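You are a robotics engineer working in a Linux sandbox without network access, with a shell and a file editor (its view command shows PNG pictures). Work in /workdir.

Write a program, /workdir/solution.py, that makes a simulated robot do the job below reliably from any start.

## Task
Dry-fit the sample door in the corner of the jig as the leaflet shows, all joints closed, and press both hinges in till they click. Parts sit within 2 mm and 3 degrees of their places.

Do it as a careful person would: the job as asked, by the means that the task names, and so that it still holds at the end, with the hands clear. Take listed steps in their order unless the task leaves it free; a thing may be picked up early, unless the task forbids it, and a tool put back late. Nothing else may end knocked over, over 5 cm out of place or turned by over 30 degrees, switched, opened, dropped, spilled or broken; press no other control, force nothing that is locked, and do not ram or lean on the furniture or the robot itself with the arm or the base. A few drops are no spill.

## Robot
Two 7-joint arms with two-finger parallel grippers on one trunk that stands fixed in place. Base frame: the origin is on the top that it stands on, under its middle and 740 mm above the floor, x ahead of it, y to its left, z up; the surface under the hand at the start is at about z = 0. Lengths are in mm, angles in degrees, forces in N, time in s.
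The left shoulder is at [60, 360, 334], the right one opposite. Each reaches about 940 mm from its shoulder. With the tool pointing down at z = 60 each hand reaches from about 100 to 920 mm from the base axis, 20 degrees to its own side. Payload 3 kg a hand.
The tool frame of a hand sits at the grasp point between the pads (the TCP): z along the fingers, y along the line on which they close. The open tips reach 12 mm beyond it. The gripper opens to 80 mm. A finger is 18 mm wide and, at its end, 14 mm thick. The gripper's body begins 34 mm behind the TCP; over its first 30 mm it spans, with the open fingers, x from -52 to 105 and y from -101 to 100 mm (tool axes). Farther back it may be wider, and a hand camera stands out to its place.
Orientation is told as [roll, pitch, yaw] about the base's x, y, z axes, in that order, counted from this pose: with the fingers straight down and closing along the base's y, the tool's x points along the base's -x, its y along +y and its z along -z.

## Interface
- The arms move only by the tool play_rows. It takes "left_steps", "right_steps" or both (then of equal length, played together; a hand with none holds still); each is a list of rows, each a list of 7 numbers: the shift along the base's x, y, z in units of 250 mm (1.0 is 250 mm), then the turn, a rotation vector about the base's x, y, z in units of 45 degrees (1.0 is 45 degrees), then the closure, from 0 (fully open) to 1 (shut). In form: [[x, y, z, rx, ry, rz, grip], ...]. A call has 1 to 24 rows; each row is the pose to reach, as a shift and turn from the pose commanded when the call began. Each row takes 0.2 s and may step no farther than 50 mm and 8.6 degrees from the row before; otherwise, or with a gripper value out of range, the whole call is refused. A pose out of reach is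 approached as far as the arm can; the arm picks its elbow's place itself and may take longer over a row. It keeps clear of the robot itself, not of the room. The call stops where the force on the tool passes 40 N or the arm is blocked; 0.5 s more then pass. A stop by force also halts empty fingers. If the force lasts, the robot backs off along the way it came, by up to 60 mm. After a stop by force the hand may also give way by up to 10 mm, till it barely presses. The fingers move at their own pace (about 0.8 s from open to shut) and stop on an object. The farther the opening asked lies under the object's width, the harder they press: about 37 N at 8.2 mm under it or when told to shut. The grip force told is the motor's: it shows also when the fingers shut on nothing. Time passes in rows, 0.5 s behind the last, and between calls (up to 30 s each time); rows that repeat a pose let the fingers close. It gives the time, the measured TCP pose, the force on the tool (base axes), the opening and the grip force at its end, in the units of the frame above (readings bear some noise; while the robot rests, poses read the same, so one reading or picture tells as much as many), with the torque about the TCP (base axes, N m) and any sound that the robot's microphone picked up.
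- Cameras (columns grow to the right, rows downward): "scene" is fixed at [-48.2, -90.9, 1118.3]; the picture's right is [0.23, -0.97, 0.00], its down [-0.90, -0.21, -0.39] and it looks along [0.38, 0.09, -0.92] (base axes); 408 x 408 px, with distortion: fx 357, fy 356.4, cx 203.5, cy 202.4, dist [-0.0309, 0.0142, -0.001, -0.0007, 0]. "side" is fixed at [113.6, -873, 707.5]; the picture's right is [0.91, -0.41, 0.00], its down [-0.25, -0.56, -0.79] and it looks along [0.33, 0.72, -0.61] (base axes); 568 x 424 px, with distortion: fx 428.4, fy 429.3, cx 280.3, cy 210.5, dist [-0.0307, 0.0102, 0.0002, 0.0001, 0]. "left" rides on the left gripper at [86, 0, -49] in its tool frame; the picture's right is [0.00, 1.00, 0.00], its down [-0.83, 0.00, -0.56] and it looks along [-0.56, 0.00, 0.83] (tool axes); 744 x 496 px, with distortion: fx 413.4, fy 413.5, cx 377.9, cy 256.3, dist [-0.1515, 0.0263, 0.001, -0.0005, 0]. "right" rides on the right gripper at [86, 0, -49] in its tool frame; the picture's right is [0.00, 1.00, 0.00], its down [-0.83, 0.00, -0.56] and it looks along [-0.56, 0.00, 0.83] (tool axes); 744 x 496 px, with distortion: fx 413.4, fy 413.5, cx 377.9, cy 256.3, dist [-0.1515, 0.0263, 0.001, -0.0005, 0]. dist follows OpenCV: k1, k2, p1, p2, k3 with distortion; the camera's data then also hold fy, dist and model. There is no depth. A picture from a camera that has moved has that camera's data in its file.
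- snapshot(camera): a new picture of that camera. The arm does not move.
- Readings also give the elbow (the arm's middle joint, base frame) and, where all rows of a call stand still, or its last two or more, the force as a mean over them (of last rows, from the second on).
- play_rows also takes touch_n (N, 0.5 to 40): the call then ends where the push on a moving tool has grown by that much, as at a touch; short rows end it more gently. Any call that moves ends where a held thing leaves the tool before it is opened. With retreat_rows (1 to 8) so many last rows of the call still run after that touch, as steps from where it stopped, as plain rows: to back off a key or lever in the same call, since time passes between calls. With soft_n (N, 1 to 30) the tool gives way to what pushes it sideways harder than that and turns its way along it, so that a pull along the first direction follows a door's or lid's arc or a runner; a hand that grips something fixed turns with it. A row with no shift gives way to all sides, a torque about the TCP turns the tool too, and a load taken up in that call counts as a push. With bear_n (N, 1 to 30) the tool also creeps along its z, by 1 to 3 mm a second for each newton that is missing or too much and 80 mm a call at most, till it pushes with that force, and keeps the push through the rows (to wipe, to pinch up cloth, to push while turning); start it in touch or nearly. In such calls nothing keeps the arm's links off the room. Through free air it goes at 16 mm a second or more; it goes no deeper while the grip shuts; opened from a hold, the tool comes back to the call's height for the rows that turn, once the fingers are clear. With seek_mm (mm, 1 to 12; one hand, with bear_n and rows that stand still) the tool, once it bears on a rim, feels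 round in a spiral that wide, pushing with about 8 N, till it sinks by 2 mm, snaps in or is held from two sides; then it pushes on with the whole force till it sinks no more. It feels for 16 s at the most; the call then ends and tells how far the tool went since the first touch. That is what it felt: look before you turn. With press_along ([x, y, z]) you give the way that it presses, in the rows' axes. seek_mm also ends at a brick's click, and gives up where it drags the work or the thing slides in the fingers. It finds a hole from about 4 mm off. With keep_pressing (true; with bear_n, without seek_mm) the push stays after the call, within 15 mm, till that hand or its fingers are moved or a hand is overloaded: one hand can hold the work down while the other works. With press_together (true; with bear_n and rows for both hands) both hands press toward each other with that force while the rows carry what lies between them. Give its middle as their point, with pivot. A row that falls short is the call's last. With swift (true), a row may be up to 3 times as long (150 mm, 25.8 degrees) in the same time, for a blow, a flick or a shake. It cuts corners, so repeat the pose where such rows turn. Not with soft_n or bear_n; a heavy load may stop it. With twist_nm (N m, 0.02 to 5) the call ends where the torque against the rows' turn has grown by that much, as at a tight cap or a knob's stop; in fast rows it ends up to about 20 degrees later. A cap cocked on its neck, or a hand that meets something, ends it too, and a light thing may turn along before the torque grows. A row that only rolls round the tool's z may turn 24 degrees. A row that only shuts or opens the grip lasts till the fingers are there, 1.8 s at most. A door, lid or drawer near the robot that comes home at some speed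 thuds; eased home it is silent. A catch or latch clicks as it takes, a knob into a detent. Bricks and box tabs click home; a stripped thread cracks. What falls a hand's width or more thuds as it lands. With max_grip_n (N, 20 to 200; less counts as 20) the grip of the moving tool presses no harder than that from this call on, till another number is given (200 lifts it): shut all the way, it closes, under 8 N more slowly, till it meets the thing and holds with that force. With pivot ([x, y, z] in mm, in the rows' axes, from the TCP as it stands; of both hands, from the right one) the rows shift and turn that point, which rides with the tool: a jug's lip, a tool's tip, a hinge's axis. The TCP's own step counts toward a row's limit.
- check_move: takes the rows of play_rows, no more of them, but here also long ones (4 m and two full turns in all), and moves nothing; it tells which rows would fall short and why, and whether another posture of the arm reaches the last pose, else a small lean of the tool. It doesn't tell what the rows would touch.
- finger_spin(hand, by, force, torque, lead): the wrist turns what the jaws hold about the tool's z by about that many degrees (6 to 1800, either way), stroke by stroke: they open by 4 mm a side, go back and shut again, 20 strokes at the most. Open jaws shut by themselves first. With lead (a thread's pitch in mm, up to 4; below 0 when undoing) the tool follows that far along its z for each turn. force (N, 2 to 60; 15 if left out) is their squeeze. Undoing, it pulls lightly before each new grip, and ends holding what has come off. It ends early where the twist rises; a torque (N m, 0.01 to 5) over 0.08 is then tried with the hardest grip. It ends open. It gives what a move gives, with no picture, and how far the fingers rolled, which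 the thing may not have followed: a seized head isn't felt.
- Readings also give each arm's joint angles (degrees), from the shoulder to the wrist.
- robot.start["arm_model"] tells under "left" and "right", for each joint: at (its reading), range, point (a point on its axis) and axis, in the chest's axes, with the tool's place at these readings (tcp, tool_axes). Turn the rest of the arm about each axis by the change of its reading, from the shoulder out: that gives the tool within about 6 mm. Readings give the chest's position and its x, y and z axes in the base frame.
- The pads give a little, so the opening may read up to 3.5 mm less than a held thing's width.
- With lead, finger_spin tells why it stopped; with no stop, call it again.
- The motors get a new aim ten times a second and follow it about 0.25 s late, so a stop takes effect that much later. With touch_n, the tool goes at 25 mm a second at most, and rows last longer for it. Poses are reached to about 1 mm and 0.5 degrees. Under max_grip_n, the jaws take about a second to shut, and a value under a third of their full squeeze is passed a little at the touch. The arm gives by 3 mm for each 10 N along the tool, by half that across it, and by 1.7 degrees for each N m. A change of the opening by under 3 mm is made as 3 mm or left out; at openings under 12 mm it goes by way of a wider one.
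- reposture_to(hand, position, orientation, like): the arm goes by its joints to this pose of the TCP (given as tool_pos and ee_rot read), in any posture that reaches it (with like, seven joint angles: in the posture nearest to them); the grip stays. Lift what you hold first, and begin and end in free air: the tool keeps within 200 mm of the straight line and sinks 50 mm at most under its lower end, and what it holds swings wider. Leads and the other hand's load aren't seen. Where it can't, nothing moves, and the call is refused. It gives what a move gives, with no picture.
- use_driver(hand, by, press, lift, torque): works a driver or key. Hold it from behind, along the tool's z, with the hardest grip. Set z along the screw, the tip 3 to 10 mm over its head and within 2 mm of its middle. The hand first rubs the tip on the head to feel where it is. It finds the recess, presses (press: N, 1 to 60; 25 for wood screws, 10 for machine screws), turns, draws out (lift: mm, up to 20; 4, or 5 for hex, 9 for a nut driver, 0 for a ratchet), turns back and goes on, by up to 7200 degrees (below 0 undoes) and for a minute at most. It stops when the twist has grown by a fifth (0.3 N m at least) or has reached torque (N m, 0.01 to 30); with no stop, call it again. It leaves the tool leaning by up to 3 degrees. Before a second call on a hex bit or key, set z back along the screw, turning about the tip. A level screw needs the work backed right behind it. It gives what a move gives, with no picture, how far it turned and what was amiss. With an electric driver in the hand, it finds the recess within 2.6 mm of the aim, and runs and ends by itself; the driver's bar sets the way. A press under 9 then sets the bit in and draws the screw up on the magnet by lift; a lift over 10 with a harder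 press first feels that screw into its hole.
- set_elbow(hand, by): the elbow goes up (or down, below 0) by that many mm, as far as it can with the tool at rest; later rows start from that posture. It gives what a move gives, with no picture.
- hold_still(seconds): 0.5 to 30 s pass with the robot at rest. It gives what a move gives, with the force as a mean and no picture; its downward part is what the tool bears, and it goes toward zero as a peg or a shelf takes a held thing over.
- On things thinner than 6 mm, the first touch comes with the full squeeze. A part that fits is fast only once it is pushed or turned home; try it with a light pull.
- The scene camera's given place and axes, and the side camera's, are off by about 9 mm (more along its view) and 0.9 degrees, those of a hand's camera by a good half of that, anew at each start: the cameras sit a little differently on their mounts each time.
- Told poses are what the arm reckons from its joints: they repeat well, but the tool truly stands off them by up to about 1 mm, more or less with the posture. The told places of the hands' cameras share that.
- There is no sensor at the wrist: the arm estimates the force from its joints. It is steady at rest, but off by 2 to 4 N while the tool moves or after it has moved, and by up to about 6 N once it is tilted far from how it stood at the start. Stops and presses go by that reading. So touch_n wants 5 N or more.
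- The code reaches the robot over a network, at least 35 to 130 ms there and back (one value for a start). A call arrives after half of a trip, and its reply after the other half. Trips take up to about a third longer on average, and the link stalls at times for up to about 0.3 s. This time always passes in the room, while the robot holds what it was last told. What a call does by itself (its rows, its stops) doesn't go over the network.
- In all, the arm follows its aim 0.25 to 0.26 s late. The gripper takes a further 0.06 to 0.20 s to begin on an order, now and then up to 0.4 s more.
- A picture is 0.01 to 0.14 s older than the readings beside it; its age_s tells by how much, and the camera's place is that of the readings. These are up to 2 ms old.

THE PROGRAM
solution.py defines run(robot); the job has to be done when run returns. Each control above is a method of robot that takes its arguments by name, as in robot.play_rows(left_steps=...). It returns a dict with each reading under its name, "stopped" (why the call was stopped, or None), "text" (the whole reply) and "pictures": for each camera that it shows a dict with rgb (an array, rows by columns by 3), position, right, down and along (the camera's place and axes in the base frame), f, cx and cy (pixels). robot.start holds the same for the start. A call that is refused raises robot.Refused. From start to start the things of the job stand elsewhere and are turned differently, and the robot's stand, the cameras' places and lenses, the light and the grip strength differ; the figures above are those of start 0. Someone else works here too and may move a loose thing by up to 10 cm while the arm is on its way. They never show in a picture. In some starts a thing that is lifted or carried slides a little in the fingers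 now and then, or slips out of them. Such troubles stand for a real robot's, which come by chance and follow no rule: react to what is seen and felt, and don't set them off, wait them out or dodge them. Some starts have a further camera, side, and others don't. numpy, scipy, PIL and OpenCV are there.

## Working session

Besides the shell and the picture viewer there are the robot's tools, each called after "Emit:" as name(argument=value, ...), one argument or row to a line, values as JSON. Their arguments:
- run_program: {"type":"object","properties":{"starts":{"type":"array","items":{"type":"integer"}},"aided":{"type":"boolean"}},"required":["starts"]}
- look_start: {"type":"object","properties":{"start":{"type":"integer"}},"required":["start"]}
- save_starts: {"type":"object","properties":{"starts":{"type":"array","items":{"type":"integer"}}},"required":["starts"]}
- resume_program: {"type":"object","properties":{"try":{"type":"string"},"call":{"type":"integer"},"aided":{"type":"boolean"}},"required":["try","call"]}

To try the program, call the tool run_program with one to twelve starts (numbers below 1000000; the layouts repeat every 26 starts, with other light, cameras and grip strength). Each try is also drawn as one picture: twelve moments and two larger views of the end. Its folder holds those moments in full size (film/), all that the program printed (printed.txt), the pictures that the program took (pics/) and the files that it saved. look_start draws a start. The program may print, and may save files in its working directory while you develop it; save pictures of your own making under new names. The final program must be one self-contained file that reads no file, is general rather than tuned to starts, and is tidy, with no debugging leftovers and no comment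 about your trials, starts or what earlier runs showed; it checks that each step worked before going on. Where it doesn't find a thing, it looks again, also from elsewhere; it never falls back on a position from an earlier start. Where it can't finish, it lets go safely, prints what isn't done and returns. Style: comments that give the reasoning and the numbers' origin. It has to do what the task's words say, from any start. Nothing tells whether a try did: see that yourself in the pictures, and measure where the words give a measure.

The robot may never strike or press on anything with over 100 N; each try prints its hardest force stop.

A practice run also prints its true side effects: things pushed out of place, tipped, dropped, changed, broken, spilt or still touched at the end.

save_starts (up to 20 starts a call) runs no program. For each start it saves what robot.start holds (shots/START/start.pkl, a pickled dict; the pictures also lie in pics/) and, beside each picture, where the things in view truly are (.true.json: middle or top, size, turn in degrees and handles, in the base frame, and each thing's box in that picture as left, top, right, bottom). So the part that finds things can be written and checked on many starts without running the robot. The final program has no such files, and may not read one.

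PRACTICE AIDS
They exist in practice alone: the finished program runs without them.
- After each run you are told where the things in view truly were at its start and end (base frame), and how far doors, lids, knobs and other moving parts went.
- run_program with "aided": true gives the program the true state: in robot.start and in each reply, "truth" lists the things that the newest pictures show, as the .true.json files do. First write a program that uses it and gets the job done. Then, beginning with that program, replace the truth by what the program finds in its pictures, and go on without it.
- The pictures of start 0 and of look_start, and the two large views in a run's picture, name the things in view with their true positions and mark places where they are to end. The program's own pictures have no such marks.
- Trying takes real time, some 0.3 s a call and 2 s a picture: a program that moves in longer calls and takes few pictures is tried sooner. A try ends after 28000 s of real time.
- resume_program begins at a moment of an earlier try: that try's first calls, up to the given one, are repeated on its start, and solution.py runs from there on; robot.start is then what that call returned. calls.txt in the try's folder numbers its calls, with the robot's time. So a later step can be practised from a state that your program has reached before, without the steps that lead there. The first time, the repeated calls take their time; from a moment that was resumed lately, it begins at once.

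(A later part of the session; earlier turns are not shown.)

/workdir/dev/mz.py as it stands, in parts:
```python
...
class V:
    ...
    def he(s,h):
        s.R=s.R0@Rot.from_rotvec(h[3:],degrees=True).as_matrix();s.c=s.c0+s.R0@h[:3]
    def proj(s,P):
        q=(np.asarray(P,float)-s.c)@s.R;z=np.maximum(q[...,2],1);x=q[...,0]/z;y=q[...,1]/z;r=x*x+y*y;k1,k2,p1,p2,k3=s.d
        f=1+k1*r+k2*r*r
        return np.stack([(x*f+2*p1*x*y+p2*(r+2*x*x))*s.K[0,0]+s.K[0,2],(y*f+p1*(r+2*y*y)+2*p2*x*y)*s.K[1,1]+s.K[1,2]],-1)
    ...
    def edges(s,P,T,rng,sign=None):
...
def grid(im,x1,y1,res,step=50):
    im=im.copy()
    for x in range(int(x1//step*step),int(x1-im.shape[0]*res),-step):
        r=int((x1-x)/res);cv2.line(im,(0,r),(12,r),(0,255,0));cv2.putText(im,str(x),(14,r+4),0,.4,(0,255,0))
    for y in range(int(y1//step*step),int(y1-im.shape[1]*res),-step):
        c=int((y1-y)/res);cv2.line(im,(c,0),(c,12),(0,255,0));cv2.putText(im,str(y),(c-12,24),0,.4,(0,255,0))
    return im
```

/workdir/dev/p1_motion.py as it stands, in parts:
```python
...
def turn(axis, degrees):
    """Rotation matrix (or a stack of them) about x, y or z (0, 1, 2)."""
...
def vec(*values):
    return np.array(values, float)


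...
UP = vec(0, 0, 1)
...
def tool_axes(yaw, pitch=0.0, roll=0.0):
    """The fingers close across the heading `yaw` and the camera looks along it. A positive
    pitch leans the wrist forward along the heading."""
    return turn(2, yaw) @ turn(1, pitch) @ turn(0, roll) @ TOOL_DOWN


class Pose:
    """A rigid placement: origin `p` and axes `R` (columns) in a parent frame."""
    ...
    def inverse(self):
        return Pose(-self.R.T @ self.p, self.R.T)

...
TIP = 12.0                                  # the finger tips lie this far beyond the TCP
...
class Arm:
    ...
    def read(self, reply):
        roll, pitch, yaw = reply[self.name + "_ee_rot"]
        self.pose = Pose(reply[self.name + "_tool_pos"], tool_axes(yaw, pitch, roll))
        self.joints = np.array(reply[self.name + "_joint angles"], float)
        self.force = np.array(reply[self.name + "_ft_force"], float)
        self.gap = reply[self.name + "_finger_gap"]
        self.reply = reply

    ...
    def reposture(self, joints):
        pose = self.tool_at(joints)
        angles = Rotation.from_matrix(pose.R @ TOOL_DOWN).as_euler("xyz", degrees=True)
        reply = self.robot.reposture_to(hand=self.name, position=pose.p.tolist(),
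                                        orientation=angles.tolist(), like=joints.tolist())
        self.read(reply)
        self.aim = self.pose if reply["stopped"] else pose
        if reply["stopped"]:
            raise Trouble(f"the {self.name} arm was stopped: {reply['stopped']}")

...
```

View /tmp/l.png

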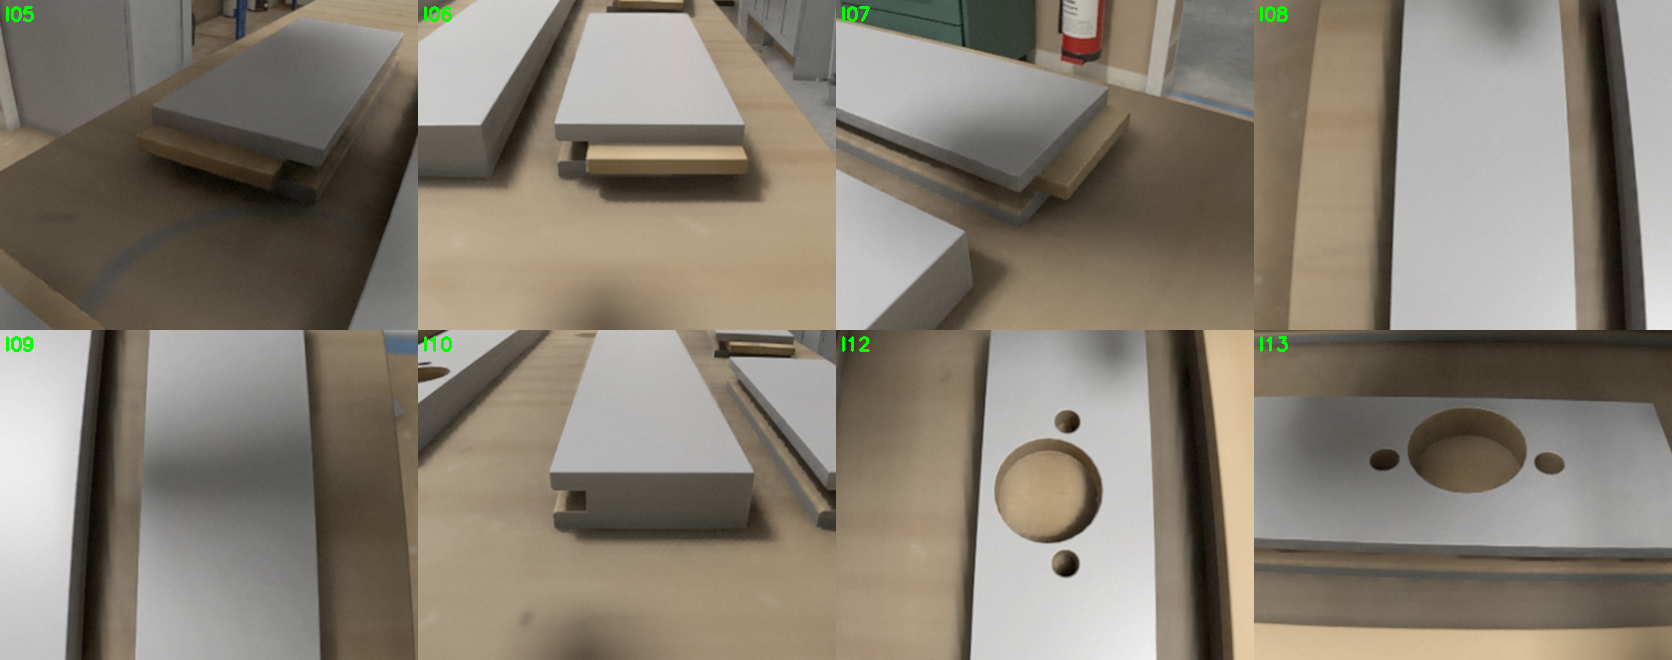

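View /tmp/l2.png

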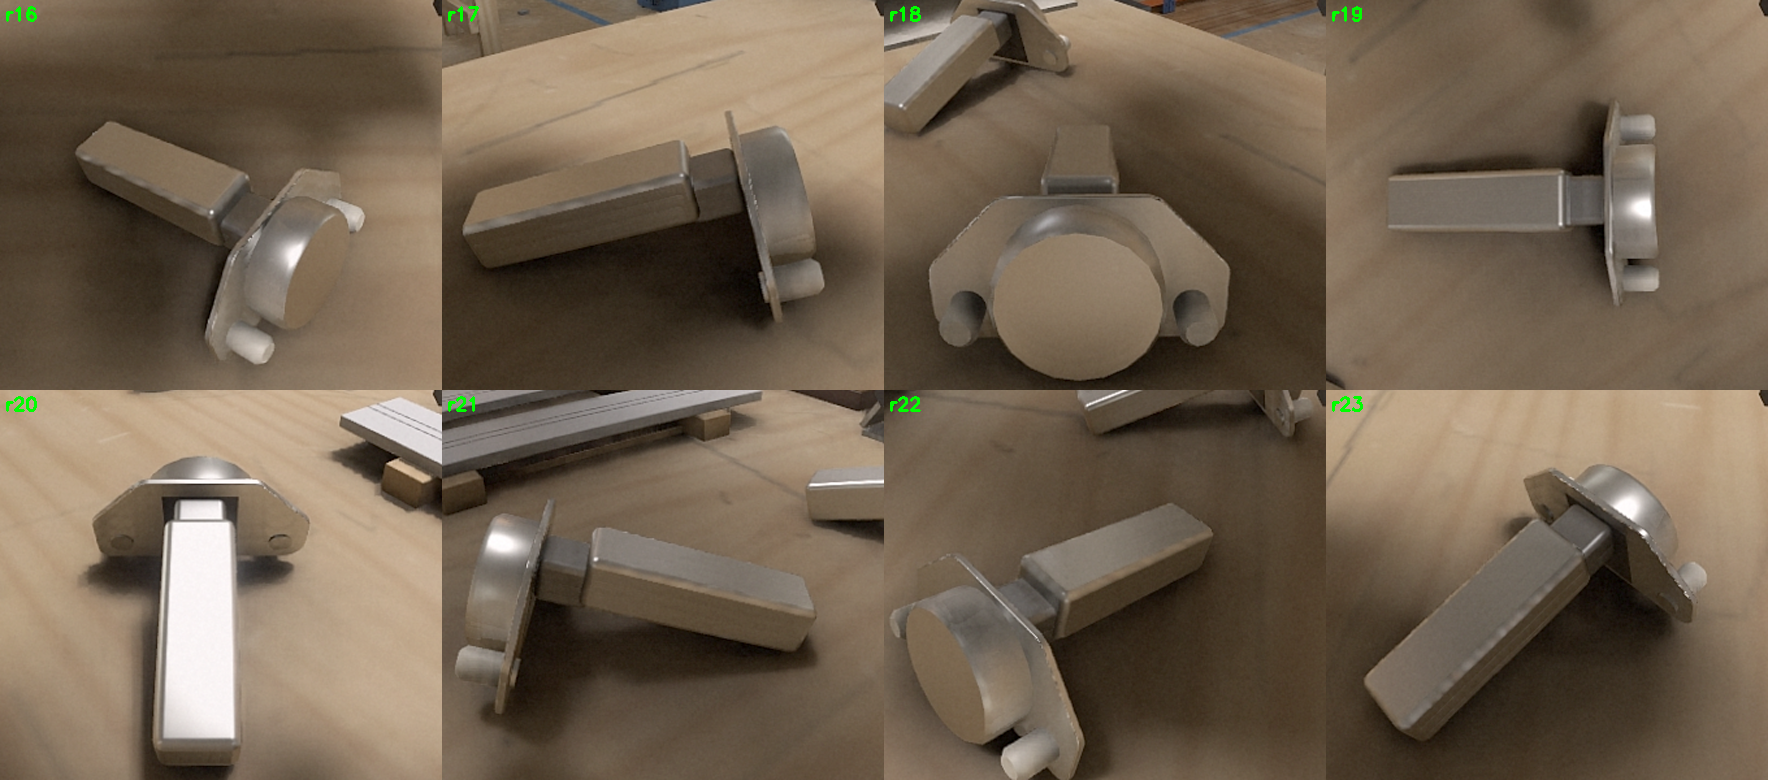

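View /tmp/l3.png

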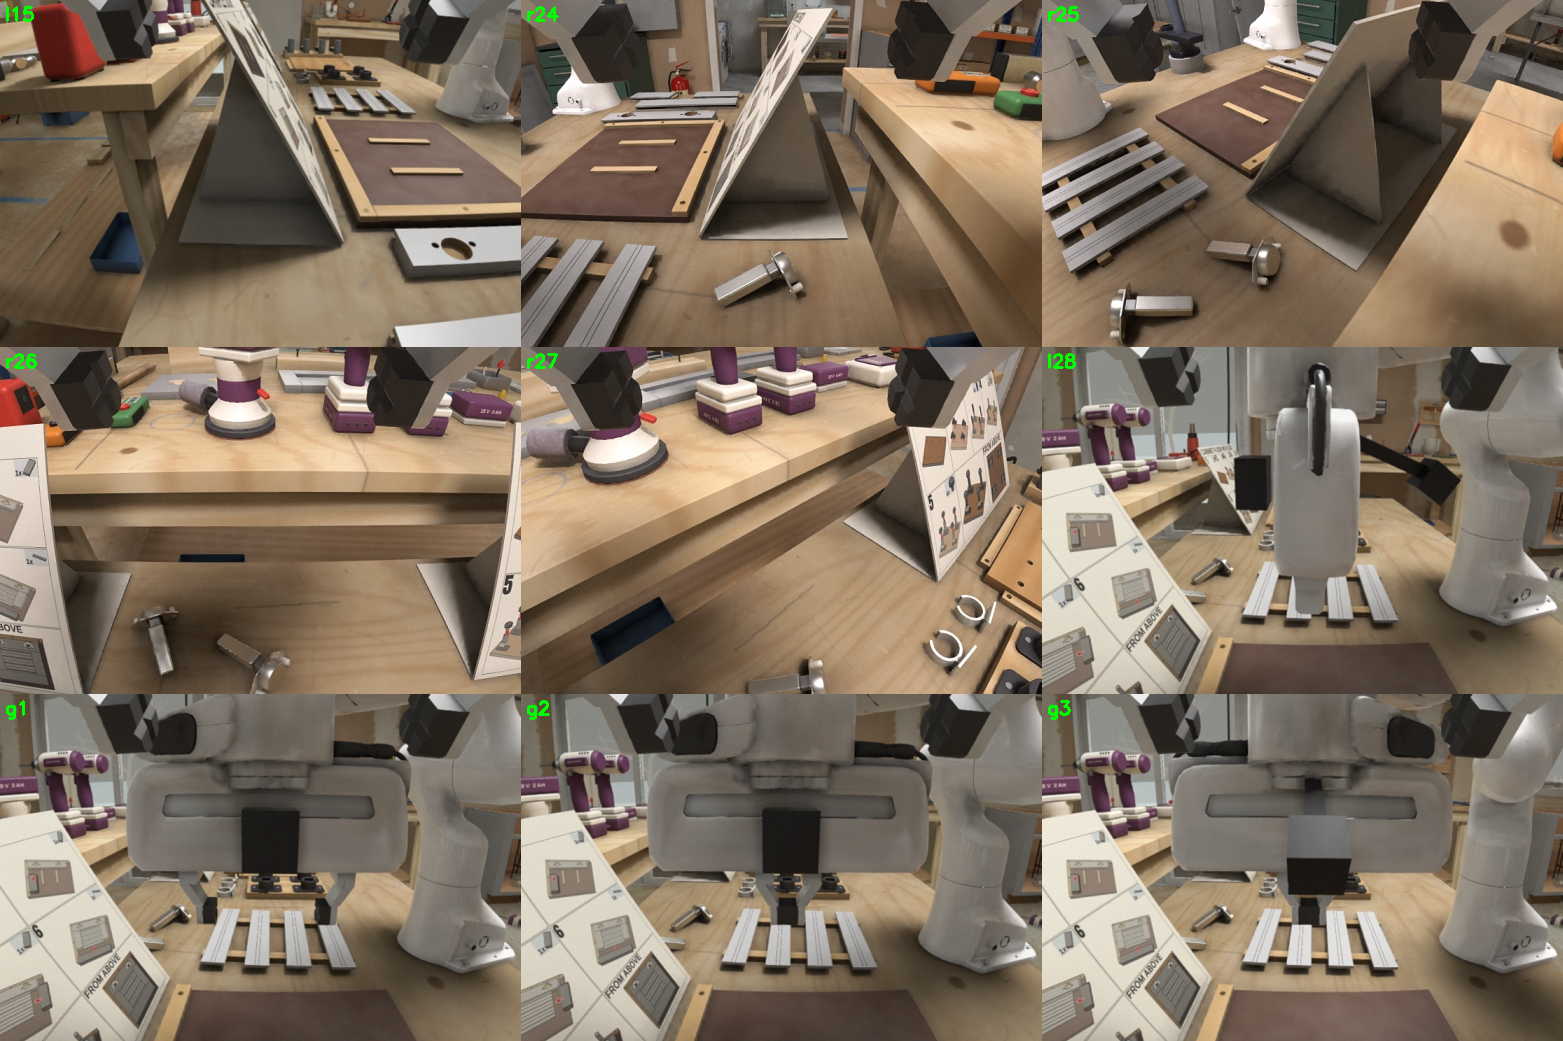

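```bash
cd /workdir; cat > dev/calib0.py <<'E'
import sys;sys.path.insert(0,'dev')
from mz import *
def jigpts(p):
    x,y,yaw=p;zb,zf,zt,fw,A,B,a0,a1,b0,b1,b2,b3=12,22,18.6,22,284,335,66,192,87,103,202,218
    P=[];T=[];N=[]
    def box(a0,a1,b0,b1,z,skip=()):
        for k,(s,n) in enumerate([([(a0,b0),(a0,b1)],(-1,0)),([(a1,b0),(a1,b1)],(1,0)),([(a0,b0),(a1,b0)],(0,-1)),([(a0,b1),(a1,b1)],(0,1))]):
            if k in skip:continue
            s=np.array([[*s[0],z],[*s[1],z]],float);d=s[1]-s[0];m=6 if np.linalg.norm(d)<30 else 20
            P.extend(s[0]+np.linspace(.15,.85,m)[:,None]*d);T.extend([d/np.linalg.norm(d)]*m);N.extend([(*n,0)]*m)
    box(a0,a1,b0,b1,zt);box(a0,a1,b2,b3,zt);box(0,A,0,B,zb,(0,2));box(-fw,0,0,B,zf,(2,3));box(0,A,-fw,0,zf,(0,1))
    R=Rot.from_euler('z',180+yaw,degrees=True).as_matrix()
    return np.array(P)@R.T+[x,y,0],np.array(T)@R.T,np.array(N)@R.T
def calib(vs,p):
  for rng in (12,9,6,4,3,2,2):
    obs=[]
    for v in vs:
        v.he(p[3:]);P,T,N=jigpts(p[:3]);e,n,ok=v.edges(P,T,rng);ok&=((v.c-P)*N).sum(1)<0;obs.append((e,n,ok))
    def res(q):
        r=[];P=jigpts(q[:3])[0]
        for v,(e,n,ok) in zip(vs,obs):
            v.he(q[3:]);r.append(((v.proj(P)-e)*n).sum(1)[ok])
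        return np.concatenate(r+[q[3:]*.02])
    o=least_squares(res,p,loss='cauchy',f_scale=rng/4);p=o.x
  print(p.round(2),np.median(abs(o.fun)).round(2));return p
def plane(v,O,ex,ey,w,h,res,step=10):
    "view of the plane through O (centre); ex right, ey up"
    a,b=np.meshgrid(np.arange(-w/2,w/2,res),np.arange(h/2,-h/2,-res));P=np.array(O)+a[...,None]*np.array(ex)+b[...,None]*np.array(ey)
    uv=v.proj(P).astype(np.float32);im=cv2.remap(v.rgb,uv[...,0],uv[...,1],cv2.INTER_CUBIC);im=(255*(im/255.)**.75).astype(np.uint8);g=im.copy()
    for x in range(-int(w/2//step)*step,int(w/2),step):
        c=int((x+w/2)/res);cv2.line(g,(c,0),(c,9999),(0,255,0));cv2.putText(im,str(x),(c-8,12),0,.35,(0,255,0));cv2.putText(g,str(x),(c-8,12),0,.35,(0,255,0))
    for y in range(-int(h/2//step)*step,int(h/2),step):
        r=int((h/2-y)/res);cv2.line(g,(0,r),(9999,r),(0,255,0));cv2.putText(im,str(y),(0,r+4),0,.35,(0,255,0));cv2.putText(g,str(y),(0,r+4),0,.35,(0,255,0))
    return cv2.addWeighted(im,.75,g,.25,0)[...,::-1]
if __name__=='__main__':
    p=calib([V('runs/007_start0/l%02d.pkl'%i) for i in range(5)],np.array([500,110,0,0,0,0,0,0,0.]));np.save('dev/he0_left.npy',p[3:])
E
python3 dev/calib0.py; cat > /tmp/a.py <<'E'
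import sys;sys.path.insert(0,'dev')
from calib0 import *
def L(n):
    v=V(f'runs/007_start0/{n}.pkl');v.he(np.load('dev/he0_%s.npy'%('right' if n[0]=='r' else 'left')));return v
a=plane(L('g2'),[400,-91,200],[-1,0,0],[0,0,1],100,100,.2);b=plane(L('g1'),[400,-91,200],[-1,0,0],[0,0,1],140,100,.2);c=plane(L('l28'),[400,-100,240],[-1,0,0],[0,0,1],230,200,.4)
d=plane(L('l10'),[532.5,303,10],[0,1,0],[0,0,1],80,30,.1,5);e=plane(L('l06'),[531.5,382,10],[0,1,0],[0,0,1],80,30,.1,5)
top=np.hstack([a,b,c]);bot=np.hstack([d,e]);bot=np.pad(bot,((0,0),(0,top.shape[1]-bot.shape[1]),(0,0)))
cv2.imwrite('/tmp/l.png',np.vstack([top,bot]))
E
python3 /tmp/a.py
```

```text
[ 4.991e+02  1.117e+02  4.900e-01  5.130e+00  2.200e-01  9.840e+00
  2.800e-01  8.600e-01 -7.600e-01] 0.21
```

View /tmp/l.png

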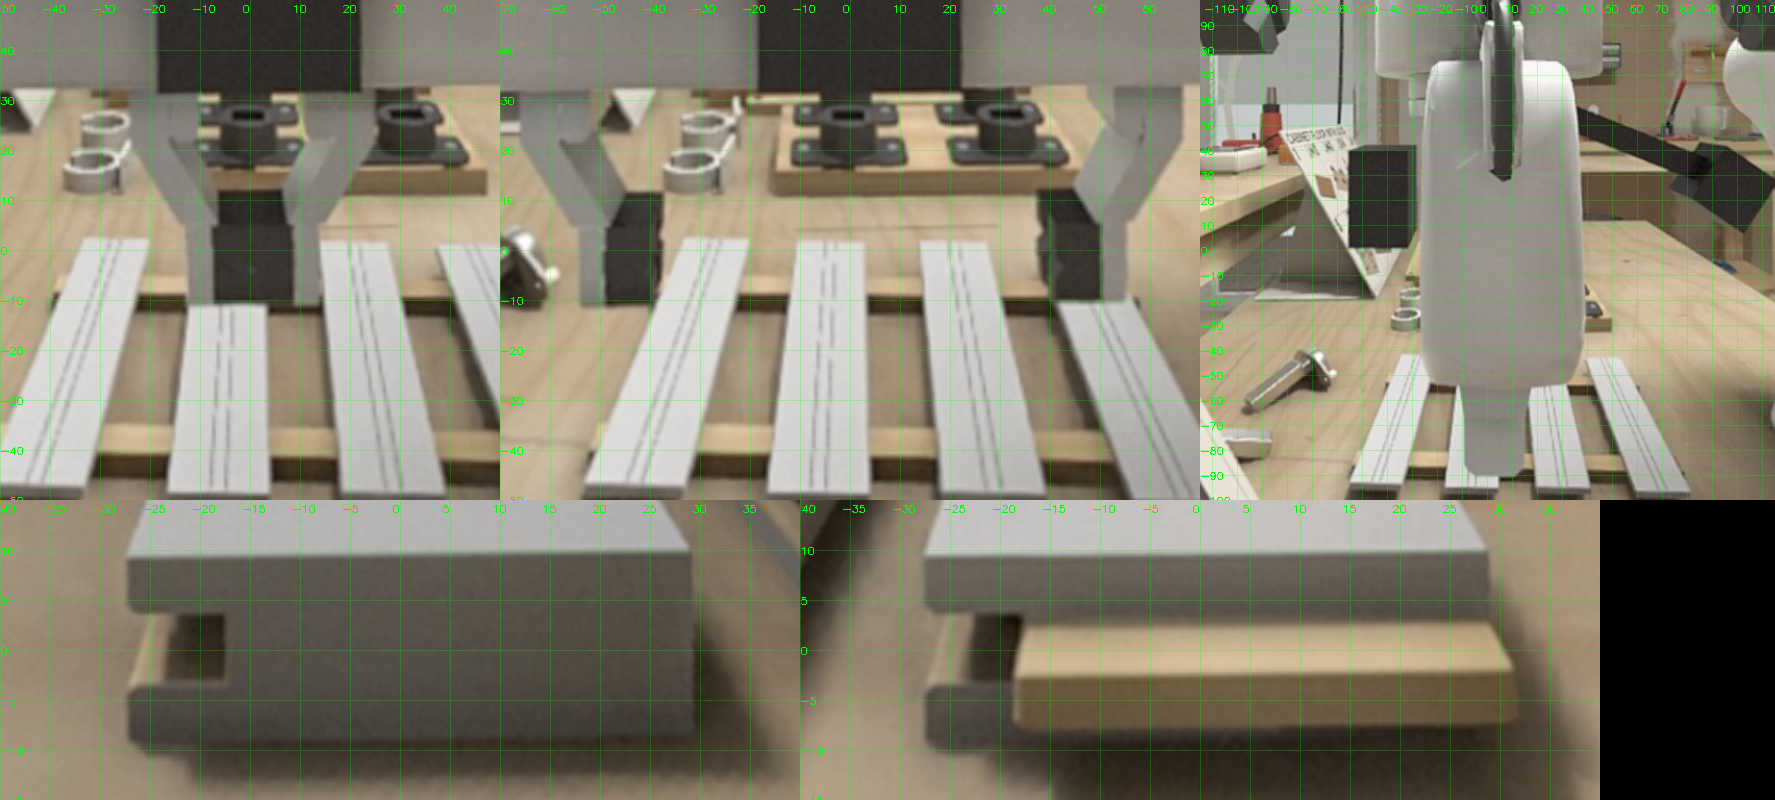

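```bash
cd /workdir; cat > /tmp/a.py <<'E'
import sys;sys.path.insert(0,'dev')
from calib0 import *
def L(n):
    v=V(f'runs/007_start0/{n}.pkl');v.he(np.load('dev/he0_%s.npy'%('right' if n[0]=='r' else 'left')));return v
# hinge frame: x flange, y toward the arm side, z up the arm; origin: flange underside, cup axis
names='x y z yaw tilt aw ay0 ay1 az0 az1 cr cd fx fy0 fy1 ft fxt fys dx dy dr dl'.split()
Rh=lambda yaw,t:Rot.from_euler('z',yaw,degrees=True).as_matrix()@Rot.from_euler('x',t,degrees=True).as_matrix()
R=Rh(142,107);print(R.round(2))
O=np.array([601,-446,9.])+R@[0,0,-29]+[0,0,9]
print(O)
ims=[plane(L('r19'),O+R@[0,12,28],R[:,2],R[:,0],110,80,.16,10),plane(L('r21'),O+R@[8,0,28],-R[:,2]*-1,R[:,1],110,80,.16,10),plane(L('r18'),O,R[:,0],R[:,1],80,80,.16,10)]
v=L('l12');b=plane(v,[430,184,19],[1,0,0],[0,1,0],130,70,.16,10)
top=np.hstack(ims);b=np.pad(b,((0,0),(0,top.shape[1]-b.shape[1]),(0,0)))
cv2.imwrite('/tmp/l.png',np.vstack([top,b]))
E
python3 /tmp/a.py
```

```text
[[-0.79  0.18  0.59]
 [ 0.62  0.23  0.75]
 [ 0.    0.96 -0.29]]
[ 583.92596009 -467.85377451   26.47877944]
```

View /tmp/l.png

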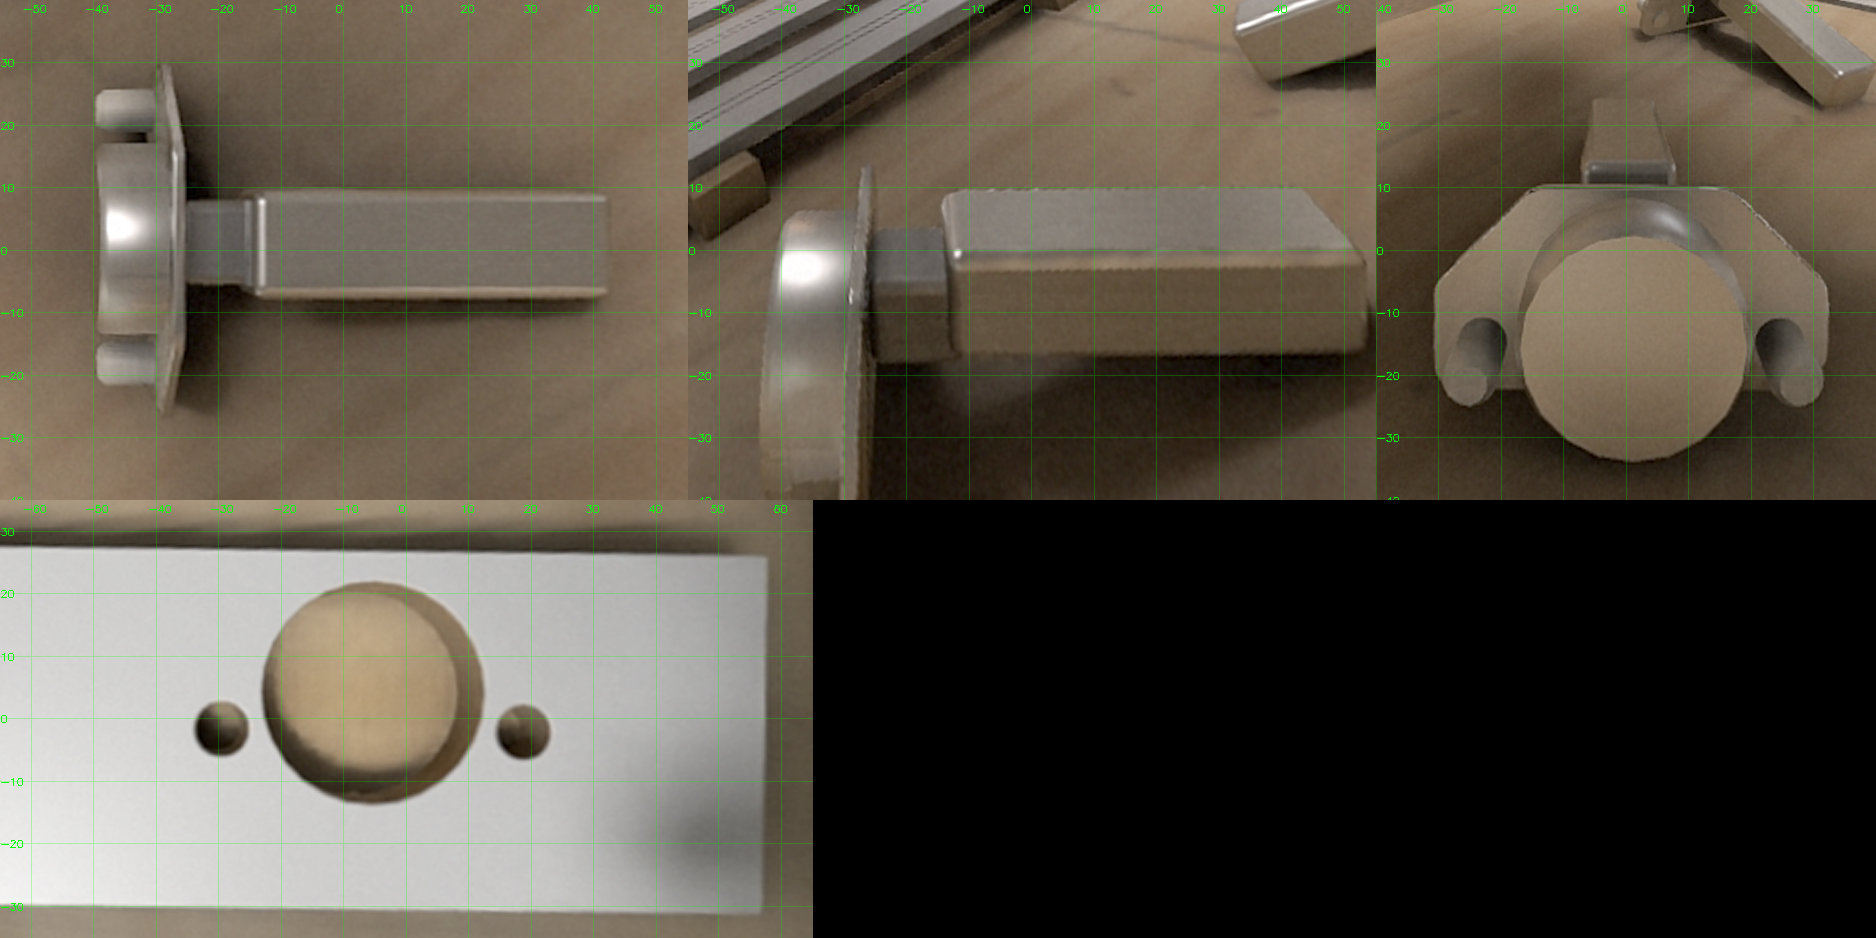

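```bash
cd /workdir; cat > dev/p2_vision.py <<'E'

# ---------------------------------------------------------------------------------------------
# Seeing: known shapes are matched to the edges in the pictures
# ---------------------------------------------------------------------------------------------

CAMERA_AT = vec(86, 0, -49)                 # the hand camera's nominal place in tool axes
CAMERA_ALONG = vec(-0.562, 0, 0.827)        # and its line of sight, 34 degrees off the fingers
BLUE, RED, ANY = 0, 1, 2                    # what an edge shows in: paint, bare wood, metal


def corners(low, high):
    return np.array(list(itertools.product(*zip(low, high))), float)


class View:
    """One picture. `mount` is the camera's true seat relative to its told one (mm, degrees, in
    camera axes); all pictures of a camera share that array, so calibrating corrects them all."""

    def __init__(self, picture, mount, arm=None):
        u, _, vt = np.linalg.svd(np.c_[picture["right"], picture["down"], picture["along"]])
        self.told, self.mount = Pose(picture["position"], u @ vt), mount
        self.focal = vec(picture["f"], picture.get("fy", picture["f"]))
        self.centre = vec(picture["cx"], picture["cy"])
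        self.dist = np.array(picture.get("dist", np.zeros(5)), float)
        self.rgb = cv2.GaussianBlur(np.asarray(picture["rgb"], np.float32), (0, 0), 0.7)
        self.clear = np.zeros(self.rgb.shape[:2], np.uint8)
        self.clear[6:-6, 6:-6] = 1
        for side in (-1, 1) if arm else ():
            # The fingers stand in a hand camera's picture; they flare out towards their roots.
            inner = arm.gap / 2 - 3
            box = np.vstack([corners((-12, inner, -8), (12, inner + 21, TIP + 3)),
                             corners((-12, inner, -28), (12, inner + 31, -20))]) * (1, side, 1)
            hull = cv2.convexHull(self.project(arm.pose(box)).round().astype(np.int32))
            cv2.fillConvexPoly(self.clear, hull, 0)

    @property
    def camera(self):
        seat = Rotation.from_rotvec(self.mount[3:], degrees=True).as_matrix()
        return self.told * Pose(self.mount[:3], seat)

    def project(self, points):
        camera = self.camera
        local = (points - camera.p) @ camera.R
        x, y = np.moveaxis(local[..., :2] / np.maximum(local[..., 2:], 1), -1, 0)
        r2 = np.minimum(x * x + y * y, 3.0)  # the lens model holds only inside the picture
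        k1, k2, p1, p2, k3 = self.dist
        gain = 1 + r2 * (k1 + r2 * (k2 + r2 * k3))
        return np.stack([x * gain + 2 * p1 * x * y + p2 * (r2 + 2 * x * x),
                         y * gain + 2 * p2 * x * y + p1 * (r2 + 2 * y * y)], -1) * self.focal + self.centre

    def sees(self, pixels):
        col = np.clip(pixels[..., 0], 0, self.clear.shape[1] - 1).astype(int)
        row = np.clip(pixels[..., 1], 0, self.clear.shape[0] - 1).astype(int)
        return self.clear[row, col] > 0

    def colours(self, pixels):
        flat = pixels.reshape(-1, 2)[:, ::-1].T
        values = [map_coordinates(self.rgb[..., c], flat, order=1, mode="nearest") for c in range(3)]
        return np.stack(values, -1).reshape(pixels.shape[:-1] + (3,))

    def find_edges(self, points, along, outward, kind, reach):
        """For model points, the nearest marked edge within `reach` pixels across the model's own.
        Paint and wood must be brighter inside; bare metal mirrors anything, so any step counts.
        Returns the edges' pixels, their normals and whether one was found."""
        pixels = self.project(points)
        tangent = self.project(points + along * 0.5) - pixels
        tangent /= np.linalg.norm(tangent, axis=1, keepdims=True) + 1e-9
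        normal = tangent[:, ::-1] * (1, -1)
        normal *= np.sign(((self.project(points + outward * 0.5) - pixels) * normal).sum(1) + 1e-9)[:, None]
        offsets = np.arange(-reach - 1.5, reach + 1.51, 0.5)
        line = pixels[:, None] + normal[:, None] * offsets[:, None]
        profile = sum(self.colours(line + tangent[:, None] * s) for s in (-1.5, 0, 1.5)) / 3
        step = profile[:, :-4] - profile[:, 4:]
        step = np.linalg.norm(step, axis=-1) / 1.7 if kind == ANY else step[..., 2 if kind == BLUE else 0]
        offsets = offsets[2:-2]
        peak = (step[:, 1:-1] >= step[:, :-2]) & (step[:, 1:-1] >= step[:, 2:])
        # On metal the nearest fair step is the likeliest; on paint the top face's is the strongest.
        worth = np.maximum(step[:, 1:-1], 0) ** (0.5 if kind == ANY else 1)
        worth = worth * peak * np.exp(-0.5 * (offsets[1:-1] / reach) ** 2)
        row, best = np.arange(len(points)), worth.argmax(1) + 1
        before, at, after = step[row, best - 1], step[row, best], step[row, best + 1]
        fine = np.clip(0.5 * (before - after) / (before - 2 * at + after - 1e-6), -1, 1)
        found = (worth.max(1) > 0) & (at > 3 + 0.035 * profile[row, best + 2].mean(-1))
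        return pixels + normal * (offsets[best] + 0.5 * fine)[:, None], normal, found


class Prism:
    """A convex outline (anticlockwise in x, y) drawn from one height to another."""

    def __init__(self, outline, bottom, top):
        self.outline, self.bottom, self.top = np.array(outline, float), bottom, top
        run = np.roll(self.outline, -1, 0) - self.outline
        self.sides = np.c_[run[:, 1], -run[:, 0], 0 * run[:, 0]] / np.linalg.norm(run, axis=1)[:, None]
        self.normals = np.vstack([self.sides, UP, -UP])
        self.offsets = np.r_[(self.sides[:, :2] * self.outline).sum(1), top, -bottom]

    @staticmethod
    def box(x0, x1, y0, y1, bottom, top):
        return Prism([(x0, y0), (x1, y0), (x1, y1), (x0, y1)], bottom, top)

    @staticmethod
    def round(x, y, radius, bottom, top, sides=24):
        angle = np.arange(sides) * 2 * math.pi / sides
        return Prism(np.c_[x + radius * np.cos(angle), y + radius * np.sin(angle)], bottom, top)

    def hides(self, points, eye, grow):
        """Whether the lines from `points` to `eye` pass through this body, grown by `grow`."""
        start = points @ self.normals.T - self.offsets - grow
        slope = (eye - points) @ self.normals.T
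        cross = -start / np.where(np.abs(slope) < 1e-9, 1e-9, slope)
        enter = np.where(slope < 0, cross, 0).max(1)
        return np.maximum(enter, 0) < np.minimum(np.where(slope >= 0, cross, 1).min(1), 1)

    def edges(self, spacing, rims="tb", uprights=False, sides=None, inward=False):
        """Sample rows: point, direction, the two faces' normals, number of the side."""
        rows = []
        for i in range(len(self.outline)) if sides is None else sides:
            a, b = self.outline[i], self.outline[(i + 1) % len(self.outline)]
            side = -self.sides[i] if inward else self.sides[i]
            lines = [(np.r_[a, z], np.r_[b, z], face) for rim, z, face in
                     (("t", self.top, UP), ("b", self.bottom, -UP)) if rim in rims]
            if uprights:
                lines.append((np.r_[a, self.bottom], np.r_[a, self.top], self.sides[i - 1]))
            for start, end, face in lines:
                length = np.linalg.norm(end - start)
                count = max(1, round(length / spacing), 4 if length > 14 else 0)
                for share in (np.arange(count) + 1) / (count + 1):
                    rows.append(np.r_[start + share * (end - start), (end - start) / length, side, face, i])
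        return np.array(rows)


class Shape:
    """A thing's bodies and the edges by which it is recognised."""

    def __init__(self, kind, bodies, edges, outline_only=False):
        self.kind, self.bodies, self.outline_only = kind, bodies, outline_only
        table = np.vstack(edges)
        self.points, self.along, self.face, self.other_face = (table[:, i:i + 3] for i in (0, 3, 6, 9))
        self.side = table[:, 12].astype(int)
        self.group = np.concatenate([np.full(len(e), i) for i, e in enumerate(edges)])

    def shown(self, eye):
        """Which samples can be seen from `eye` (in the thing's own frame)."""
        sight = eye - self.points
        first, second = (sight * self.face).sum(1) > 0, (sight * self.other_face).sum(1) > 0
        shown = first != second if self.outline_only else first | second
        for body in self.bodies:
            shown[shown] = ~body.hides(self.points[shown], eye, -0.15)
        return shown

    def samples(self, pose, view, covers=()):
        """Numbers of the samples that a view shows; `covers` are (pose, body) of things in the way.
        An edge that touches one of them counts as hidden too, as a closed joint shows no step."""
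        eye = view.camera.p
        shown = self.shown(pose.inverse()(eye)) & view.sees(view.project(pose(self.points)))
        for place, body in covers:
            back = place.inverse()
            shown[shown] = ~body.hides(back(pose(self.points[shown])), back(eye), 1.5)
        return np.flatnonzero(shown)


ON_TABLE = (20, 20, 0, 0, 0, 10)            # how far a fit may shift (mm) and turn (degrees)
ANYHOW = (20, 20, 20, 10, 10, 10)


class Fit:
    """The pose at which a shape's edges best meet those in some views.

    `share` is the part of the shown edge samples that lie on an edge. `slack` is how many mm the
    thing could be off along its worst-seen direction for a pixel's error on every edge, so it is
    large if, say, neither end of a board was seen. With `mount`, the camera's seat is fitted too."""

    def __init__(self, shape, pose, views, free=ON_TABLE, covers=(), reaches=(9, 5, 3, 2, 2),
                 axes=np.eye(3), mount=None):
        free = np.r_[free, (15, 15, 25, 2, 2, 2) if mount is not None else ()]
        loose = np.flatnonzero(free)

        def placed(values):
            change = np.zeros(len(free))
            change[loose] = values
            if mount is not None:
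                mount[:] = change[6:]
            spin = Rotation.from_rotvec(axes @ change[3:6], degrees=True).as_matrix()
            return Pose(pose.p + axes @ change[:3], spin @ pose.R)

        def misses(values):
            at = placed(values)
            gaps = [((view.project(at(shape.points[k])) - pixels) * normal).sum(1)[found]
                    for view, k, pixels, normal, found in matches]
            return np.concatenate(gaps + [values / free[loose]])

        values = np.r_[np.zeros(6), mount if mount is not None else ()][loose]
        for reach in reaches:
            at, matches = placed(values), []
            for view in views:
                k = shape.samples(at, view, covers)
                if len(k):
                    matches.append((view, k, *view.find_edges(
                        at(shape.points[k]), shape.along[k] @ at.R.T, shape.face[k] @ at.R.T,
                        shape.kind, reach)))
            result = least_squares(misses, values, loss="cauchy", f_scale=reach / 4, max_nfev=15)
            values = result.x
        self.pose = placed(values)
        good = np.abs(result.fun[:-len(loose)]) < 1.0
        self.shown, self.hits = np.zeros((2, len(shape.points)))
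        for _, k, _, _, _ in matches:
            self.shown[k] += 1
        if matches:
            np.add.at(self.hits, np.concatenate([k[found] for _, k, _, _, found in matches]), good)
        self.share = self.hits.sum() / max(self.shown.sum(), 20)
        shifts = result.jac[:-len(loose)][good][:, loose < 3]
        self.slack = math.sqrt(4 / max(np.linalg.eigvalsh(shifts.T @ shifts)[0], 1e-3))


class Plan:
    """Edges seen from above: pictures are laid onto level planes and their gradients averaged, so
    that an edge adds up on the plane of its own height. Shapes are then slid over these planes."""

    def __init__(self, views, low, high, cell):
        self.views, self.cell = views, cell
        self.grid = np.stack(np.meshgrid(*(np.arange(a, b, cell) for a, b in zip(low, high)),
                                         indexing="ij"), -1)
        self.layers, self.channels = {}, {}

    def layer(self, kind, height):
        if (kind, height) not in self.layers:
            points = np.dstack([self.grid, np.full(self.grid.shape[:2], height)])
            parts = []
            for view in self.views:
                pixels = view.project(points).astype(np.float32)
                sight = view.camera.p - points
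                weight = view.sees(pixels) * (sight[..., 2] / (sight ** 2).sum(-1) * 400) ** 4
                logs = np.log(cv2.remap(view.rgb, pixels, None, cv2.INTER_LINEAR) + 12)
                # Grey paint stands out from wood by being bluer as well as brighter.
                level = logs @ np.float32([(-0.55, 0, 1), (0.6, 0, 0), (0.3, 0.3, 0.3)][kind])
                level = cv2.GaussianBlur(level, (0, 0), 0.9)
                slope = np.dstack(np.gradient(level))
                slope /= np.linalg.norm(slope, axis=-1, keepdims=True) + 0.025
                parts.append((slope, weight.astype(np.float32)))
            total = sum(weight for _, weight in parts) + 1e-3
            self.layers[kind, height] = [slope * (weight / total)[..., None] for slope, weight in parts]
        return self.layers[kind, height]

    def channel(self, kind, height, sector, pad):
        """How strongly there is an edge that faces one of 24 directions."""
        key = kind, height, sector % (12 if kind == ANY else 24), pad
        if key not in self.channels:
            normal = np.float32([math.cos(sector * math.pi / 12), math.sin(sector * math.pi / 12)])
            slopes = self.layer(kind, height)
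            if kind == ANY:
                across = np.float32([-normal[1], normal[0]])
                value = sum(np.abs(s @ normal) - 0.8 * np.abs(s @ across) for s in slopes)
            else:
                value = -sum(slopes) @ normal
            self.channels[key] = np.pad(value, pad)
        return self.channels[key]

    def search(self, shape, rest, yaws, count):
        """The `count` best places, as (score, pose), for a shape that lies as `rest` does. Every
        group of edges has to show: else a rail would match anywhere along a stile."""
        k = np.flatnonzero(shape.shown(rest.inverse()(vec(3, 2, 900))))
        k = k[np.abs(shape.along[k] @ rest.R[2]) < 0.8]
        points, normals = rest(shape.points[k]), shape.face[k] @ rest.R.T
        if shape.kind == ANY:
            normals = np.cross(shape.along[k] @ rest.R.T, UP)
        facing = np.degrees(np.arctan2(normals[:, 1], normals[:, 0]))
        heights = np.round(points[:, 2] / 6.2) * 6.2
        pad = int(np.linalg.norm(points[:, :2], axis=1).max() / self.cell) + 2
        groups = [np.flatnonzero(shape.group[k] == g) for g in np.unique(shape.group[k])]
        groups = [members[::math.ceil(len(members) / 24)] for members in groups]
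        rows, cols = self.grid.shape[:2]
        best, best_yaw = np.full((rows, cols), -1, np.float32), np.zeros((rows, cols))
        for yaw in yaws:
            steps = np.round((points @ turn(2, yaw).T)[:, :2] / self.cell).astype(int) + pad
            sums = np.zeros((len(groups), rows, cols), np.float32)
            for total, members in zip(sums, groups):
                for i in members:
                    channel = self.channel(shape.kind, heights[i], round((facing[i] + yaw) / 15), pad)
                    total += channel[steps[i, 0]:steps[i, 0] + rows, steps[i, 1]:steps[i, 1] + cols]
                total /= len(members)
            score = 0.65 * sums.mean(0) + 0.35 * sums.min(0)
            better = score > best
            best[better], best_yaw[better] = score[better], yaw
        found = []
        for _ in range(count):
            at = np.unravel_index(best.argmax(), best.shape)
            found.append((float(best[at]), Pose.flat(*self.grid[at], 0, best_yaw[at]) * rest))
            best[np.linalg.norm(self.grid - self.grid[at], axis=-1) < 14] = -1
        return found

E
cat > dev/off.py <<'E'
import sys,pickle,glob,json
exec(''.join(open(f'/workdir/dev/{n}.py').read() for n in ('p0_head','p1_motion','p2_vision')+(('p3_things',) if glob.glob('/workdir/dev/p3_things.py') else ())))
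class FakeArm:
    def __init__(s,o,n):
        r,p,y=o[n+'_ee_rot'];s.pose=Pose(o[n+'_tool_pos'],tool_axes(y,p,r));s.gap=o[n+'_finger_gap']
def load(f,mounts,n=None):
    pic,o=pickle.load(open(f,'rb'))
    n=n or min(('left','right'),key=lambda n:np.linalg.norm(np.array(o[n+'_tool_pos'])-pic['position']))
    return View(pic,mounts[n],FakeArm(o,n))
def draw(v,items,f=2,crop=None):
    im=cv2.resize(np.clip(255*(v.rgb/255)**.8,0,255).astype(np.uint8),None,fx=f,fy=f,interpolation=cv2.INTER_CUBIC);allp=[]
    for shape,pose in items:
        k=shape.samples(pose,v);px=v.project(pose(shape.points[k]));allp+=list(px)
        for x,y in px: cv2.circle(im,(int((x+.5)*f),int((y+.5)*f)),1,(0,255,0),-1)
    if crop:
        c=(np.mean(allp,0)*f).astype(int) if allp else (0,0);im=np.pad(im,((crop,crop),(crop,crop),(0,0)))[c[1]:c[1]+2*crop,c[0]:c[0]+2*crop]
    return np.ascontiguousarray(im[::-1,::-1,::-1])
def tile(ims,cols,out='/tmp/l.png'):
    ims=list(ims)+[ims[0]*0]*(-len(ims)%cols);cv2.imwrite(out,np.vstack([np.hstack(ims[i:i+cols]) for i in range(0,len(ims),cols)]))
E
cat > /tmp/a.py <<'E'
exec(open('dev/off.py').read())
np.set_printoptions(suppress=True,precision=2,linewidth=150)
M={n:np.load(f'dev/he0_{n}.npy') for n in('left','right')}
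vs=[load(f'runs/007_start0/r{i}.pkl',M) for i in range(16,24)]
names='aw ay0 ay1 az0 az1 cr cd fx fy0 fy1 ft fxt fys dr dl lw ly0 ly1'.split()
d0=np.array([8.5,1,16,13.5,71.5,17.2,11.5,32,-13,19,1.5,15,3,3.9,11,7,-1,11.])
def hinge(d):
    aw,ay0,ay1,az0,az1,cr,cd,fx,fy0,fy1,ft,fxt,fys,dr,dl,lw,ly0,ly1=d;c=.9
    arm=Prism([(-aw+c,ay0),(aw-c,ay0),(aw,ay0+c),(aw,ay1-c),(aw-c,ay1),(-aw+c,ay1),(-aw,ay1-c),(-aw,ay0+c)],az0,az1)
    fl=Prism([(-fx,fy0),(fx,fy0),(fx,fys),(fxt,fy1),(-fxt,fy1),(-fx,fys)],0,ft)
    cup=Prism.round(0,0,cr,-cd,0);dw=[Prism.round(s*24,-6,dr,-dl,0,12) for s in(-1,1)];lk=Prism.box(-lw,lw,ly0,ly1,ft,az0)
    B=[arm,fl,cup,*dw,lk]
    return B
def shape(d,counts=None):
    B=hinge(d);B0=hinge(d0);E=[]
    for b,b0,(r,u) in zip(B,B0,[('tb',1),('tb',0),('b',1),('b',1),('b',1),('',1)]):
        e=b.edges(1e3,r,u) ;E.append(e)
    return Shape(ANY,B,E,True)
import builtins
def edges_fixed(self,spacing,rims='tb',uprights=False):
    rows=[]
    for i in range(len(self.outline)):
        a,b=self.outline[i],self.outline[(i+1)%len(self.outline)]
        lines=[(np.r_[a,z],np.r_[b,z],f,1 if len(self.outline)>10 else 5) for rim,z,f in(('t',self.top,UP),('b',self.bottom,-UP)) if rim in rims]
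        if len(self.outline)==8 and i%2: lines=[]
        if uprights: lines.append((np.r_[a,self.bottom],np.r_[a,self.top],self.sides[i-1],12 if len(self.outline)==8 else 3))
        for s,e,f,n in lines:
            for t in (np.arange(n)+1)/(n+1): rows.append(np.r_[s+t*(e-s),(e-s)/np.linalg.norm(e-s),self.sides[i],f,i])
    return np.array(rows)
old=Prism.edges;Prism.edges=edges_fixed
R=turn(2,142)@turn(0,107);O=vec(583.9,-467.8,26.5)+R@vec(1.5,-9,0)
P=Pose(O,R);f=Fit(shape(d0),P,vs,ANYHOW,reaches=(14,10,7,5,3));P=f.pose;print(f.share,P.p)
p=np.r_[np.zeros(6),d0]
pl=lambda p:Pose(P.p+p[:3],Rotation.from_rotvec(p[3:6],degrees=True).as_matrix()@P.R)
for reach in(7,6,5,4,3,2,2):
    S=shape(p[6:]);at=pl(p);ms=[]
    for v in vs:
        k=S.samples(at,v);ms.append((v,k,*v.find_edges(at(S.points[k]),S.along[k]@at.R.T,S.face[k]@at.R.T,ANY,reach)))
    def res(p):
        S=shape(p[6:]);at=pl(p);return np.concatenate([((v.project(at(S.points[k]))-px)*n).sum(1)[ok] for v,k,px,n,ok in ms]+[(p[6:]-d0)*.3])
    o=least_squares(res,p,loss='cauchy',f_scale=reach/4,max_nfev=8);p=o.x
print(np.median(abs(o.fun)),dict(zip(names,p[6:].round(1).tolist())),pl(p).p,Rotation.from_matrix(pl(p).R).as_euler('xyz',degrees=True))
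tile([draw(v,[(shape(p[6:]),pl(p))],1.6,200) for v in vs],4)
Prism.edges=old
# boards: fit each side on its own
for nm,c,yaw,L,W,z,fs in [('slat',(405,-386),-92,209,40,18,['004_start0/slats']),('slat',(335,-385),-93,209,40,18,['004_start0/slats']),('rail',(460,382),0,143,57,19,['007_start0/l08','007_start0/l09','007_start0/l07','004_start0/parts']),('stile',(335,184),-1,305,57,19,['004_start0/parts','007_start0/l01','007_start0/l12'])]:
    b=Prism.box(-L/2,L/2,-W/2,W/2,-6,0);S=Shape(BLUE,[b],[b.edges(8,'t',sides=[i]) for i in range(4)]);V=[load(f'runs/{f}.pkl',M) for f in fs]
    f=Fit(S,Pose.flat(*c,z,yaw),V);out=[]
    for i in range(4):
        g=Fit(Shape(BLUE,[b],[b.edges(2,'t',sides=[i])]),f.pose,V,(i%2*9,(1-i%2)*9,0,0,0,0),axes=f.pose.R,reaches=(2,2));out.append((f.pose.inverse()(g.pose.p))@b.sides[i])
    print(nm,f.pose.p,round(f.pose.yaw,2),round(f.share,2),round(f.slack,2),'L',round(L+out[1]+out[3],2),'W',round(W+out[0]+out[2],2))
E
python3 /tmp/a.py
```

```text
Traceback (most recent call last):
  File "/tmp/a.py", line 4, in <module>
    vs=[load(f'runs/007_start0/r{i}.pkl',M) for i in range(16,24)]
        ~~~~^^^^^^^^^^^^^^^^^^^^^^^^^^^^^^^
  File "<string>", line 8, in load
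  File "<string>", line 8, in <lambda>
KeyError: 'left_tool_pos'
```

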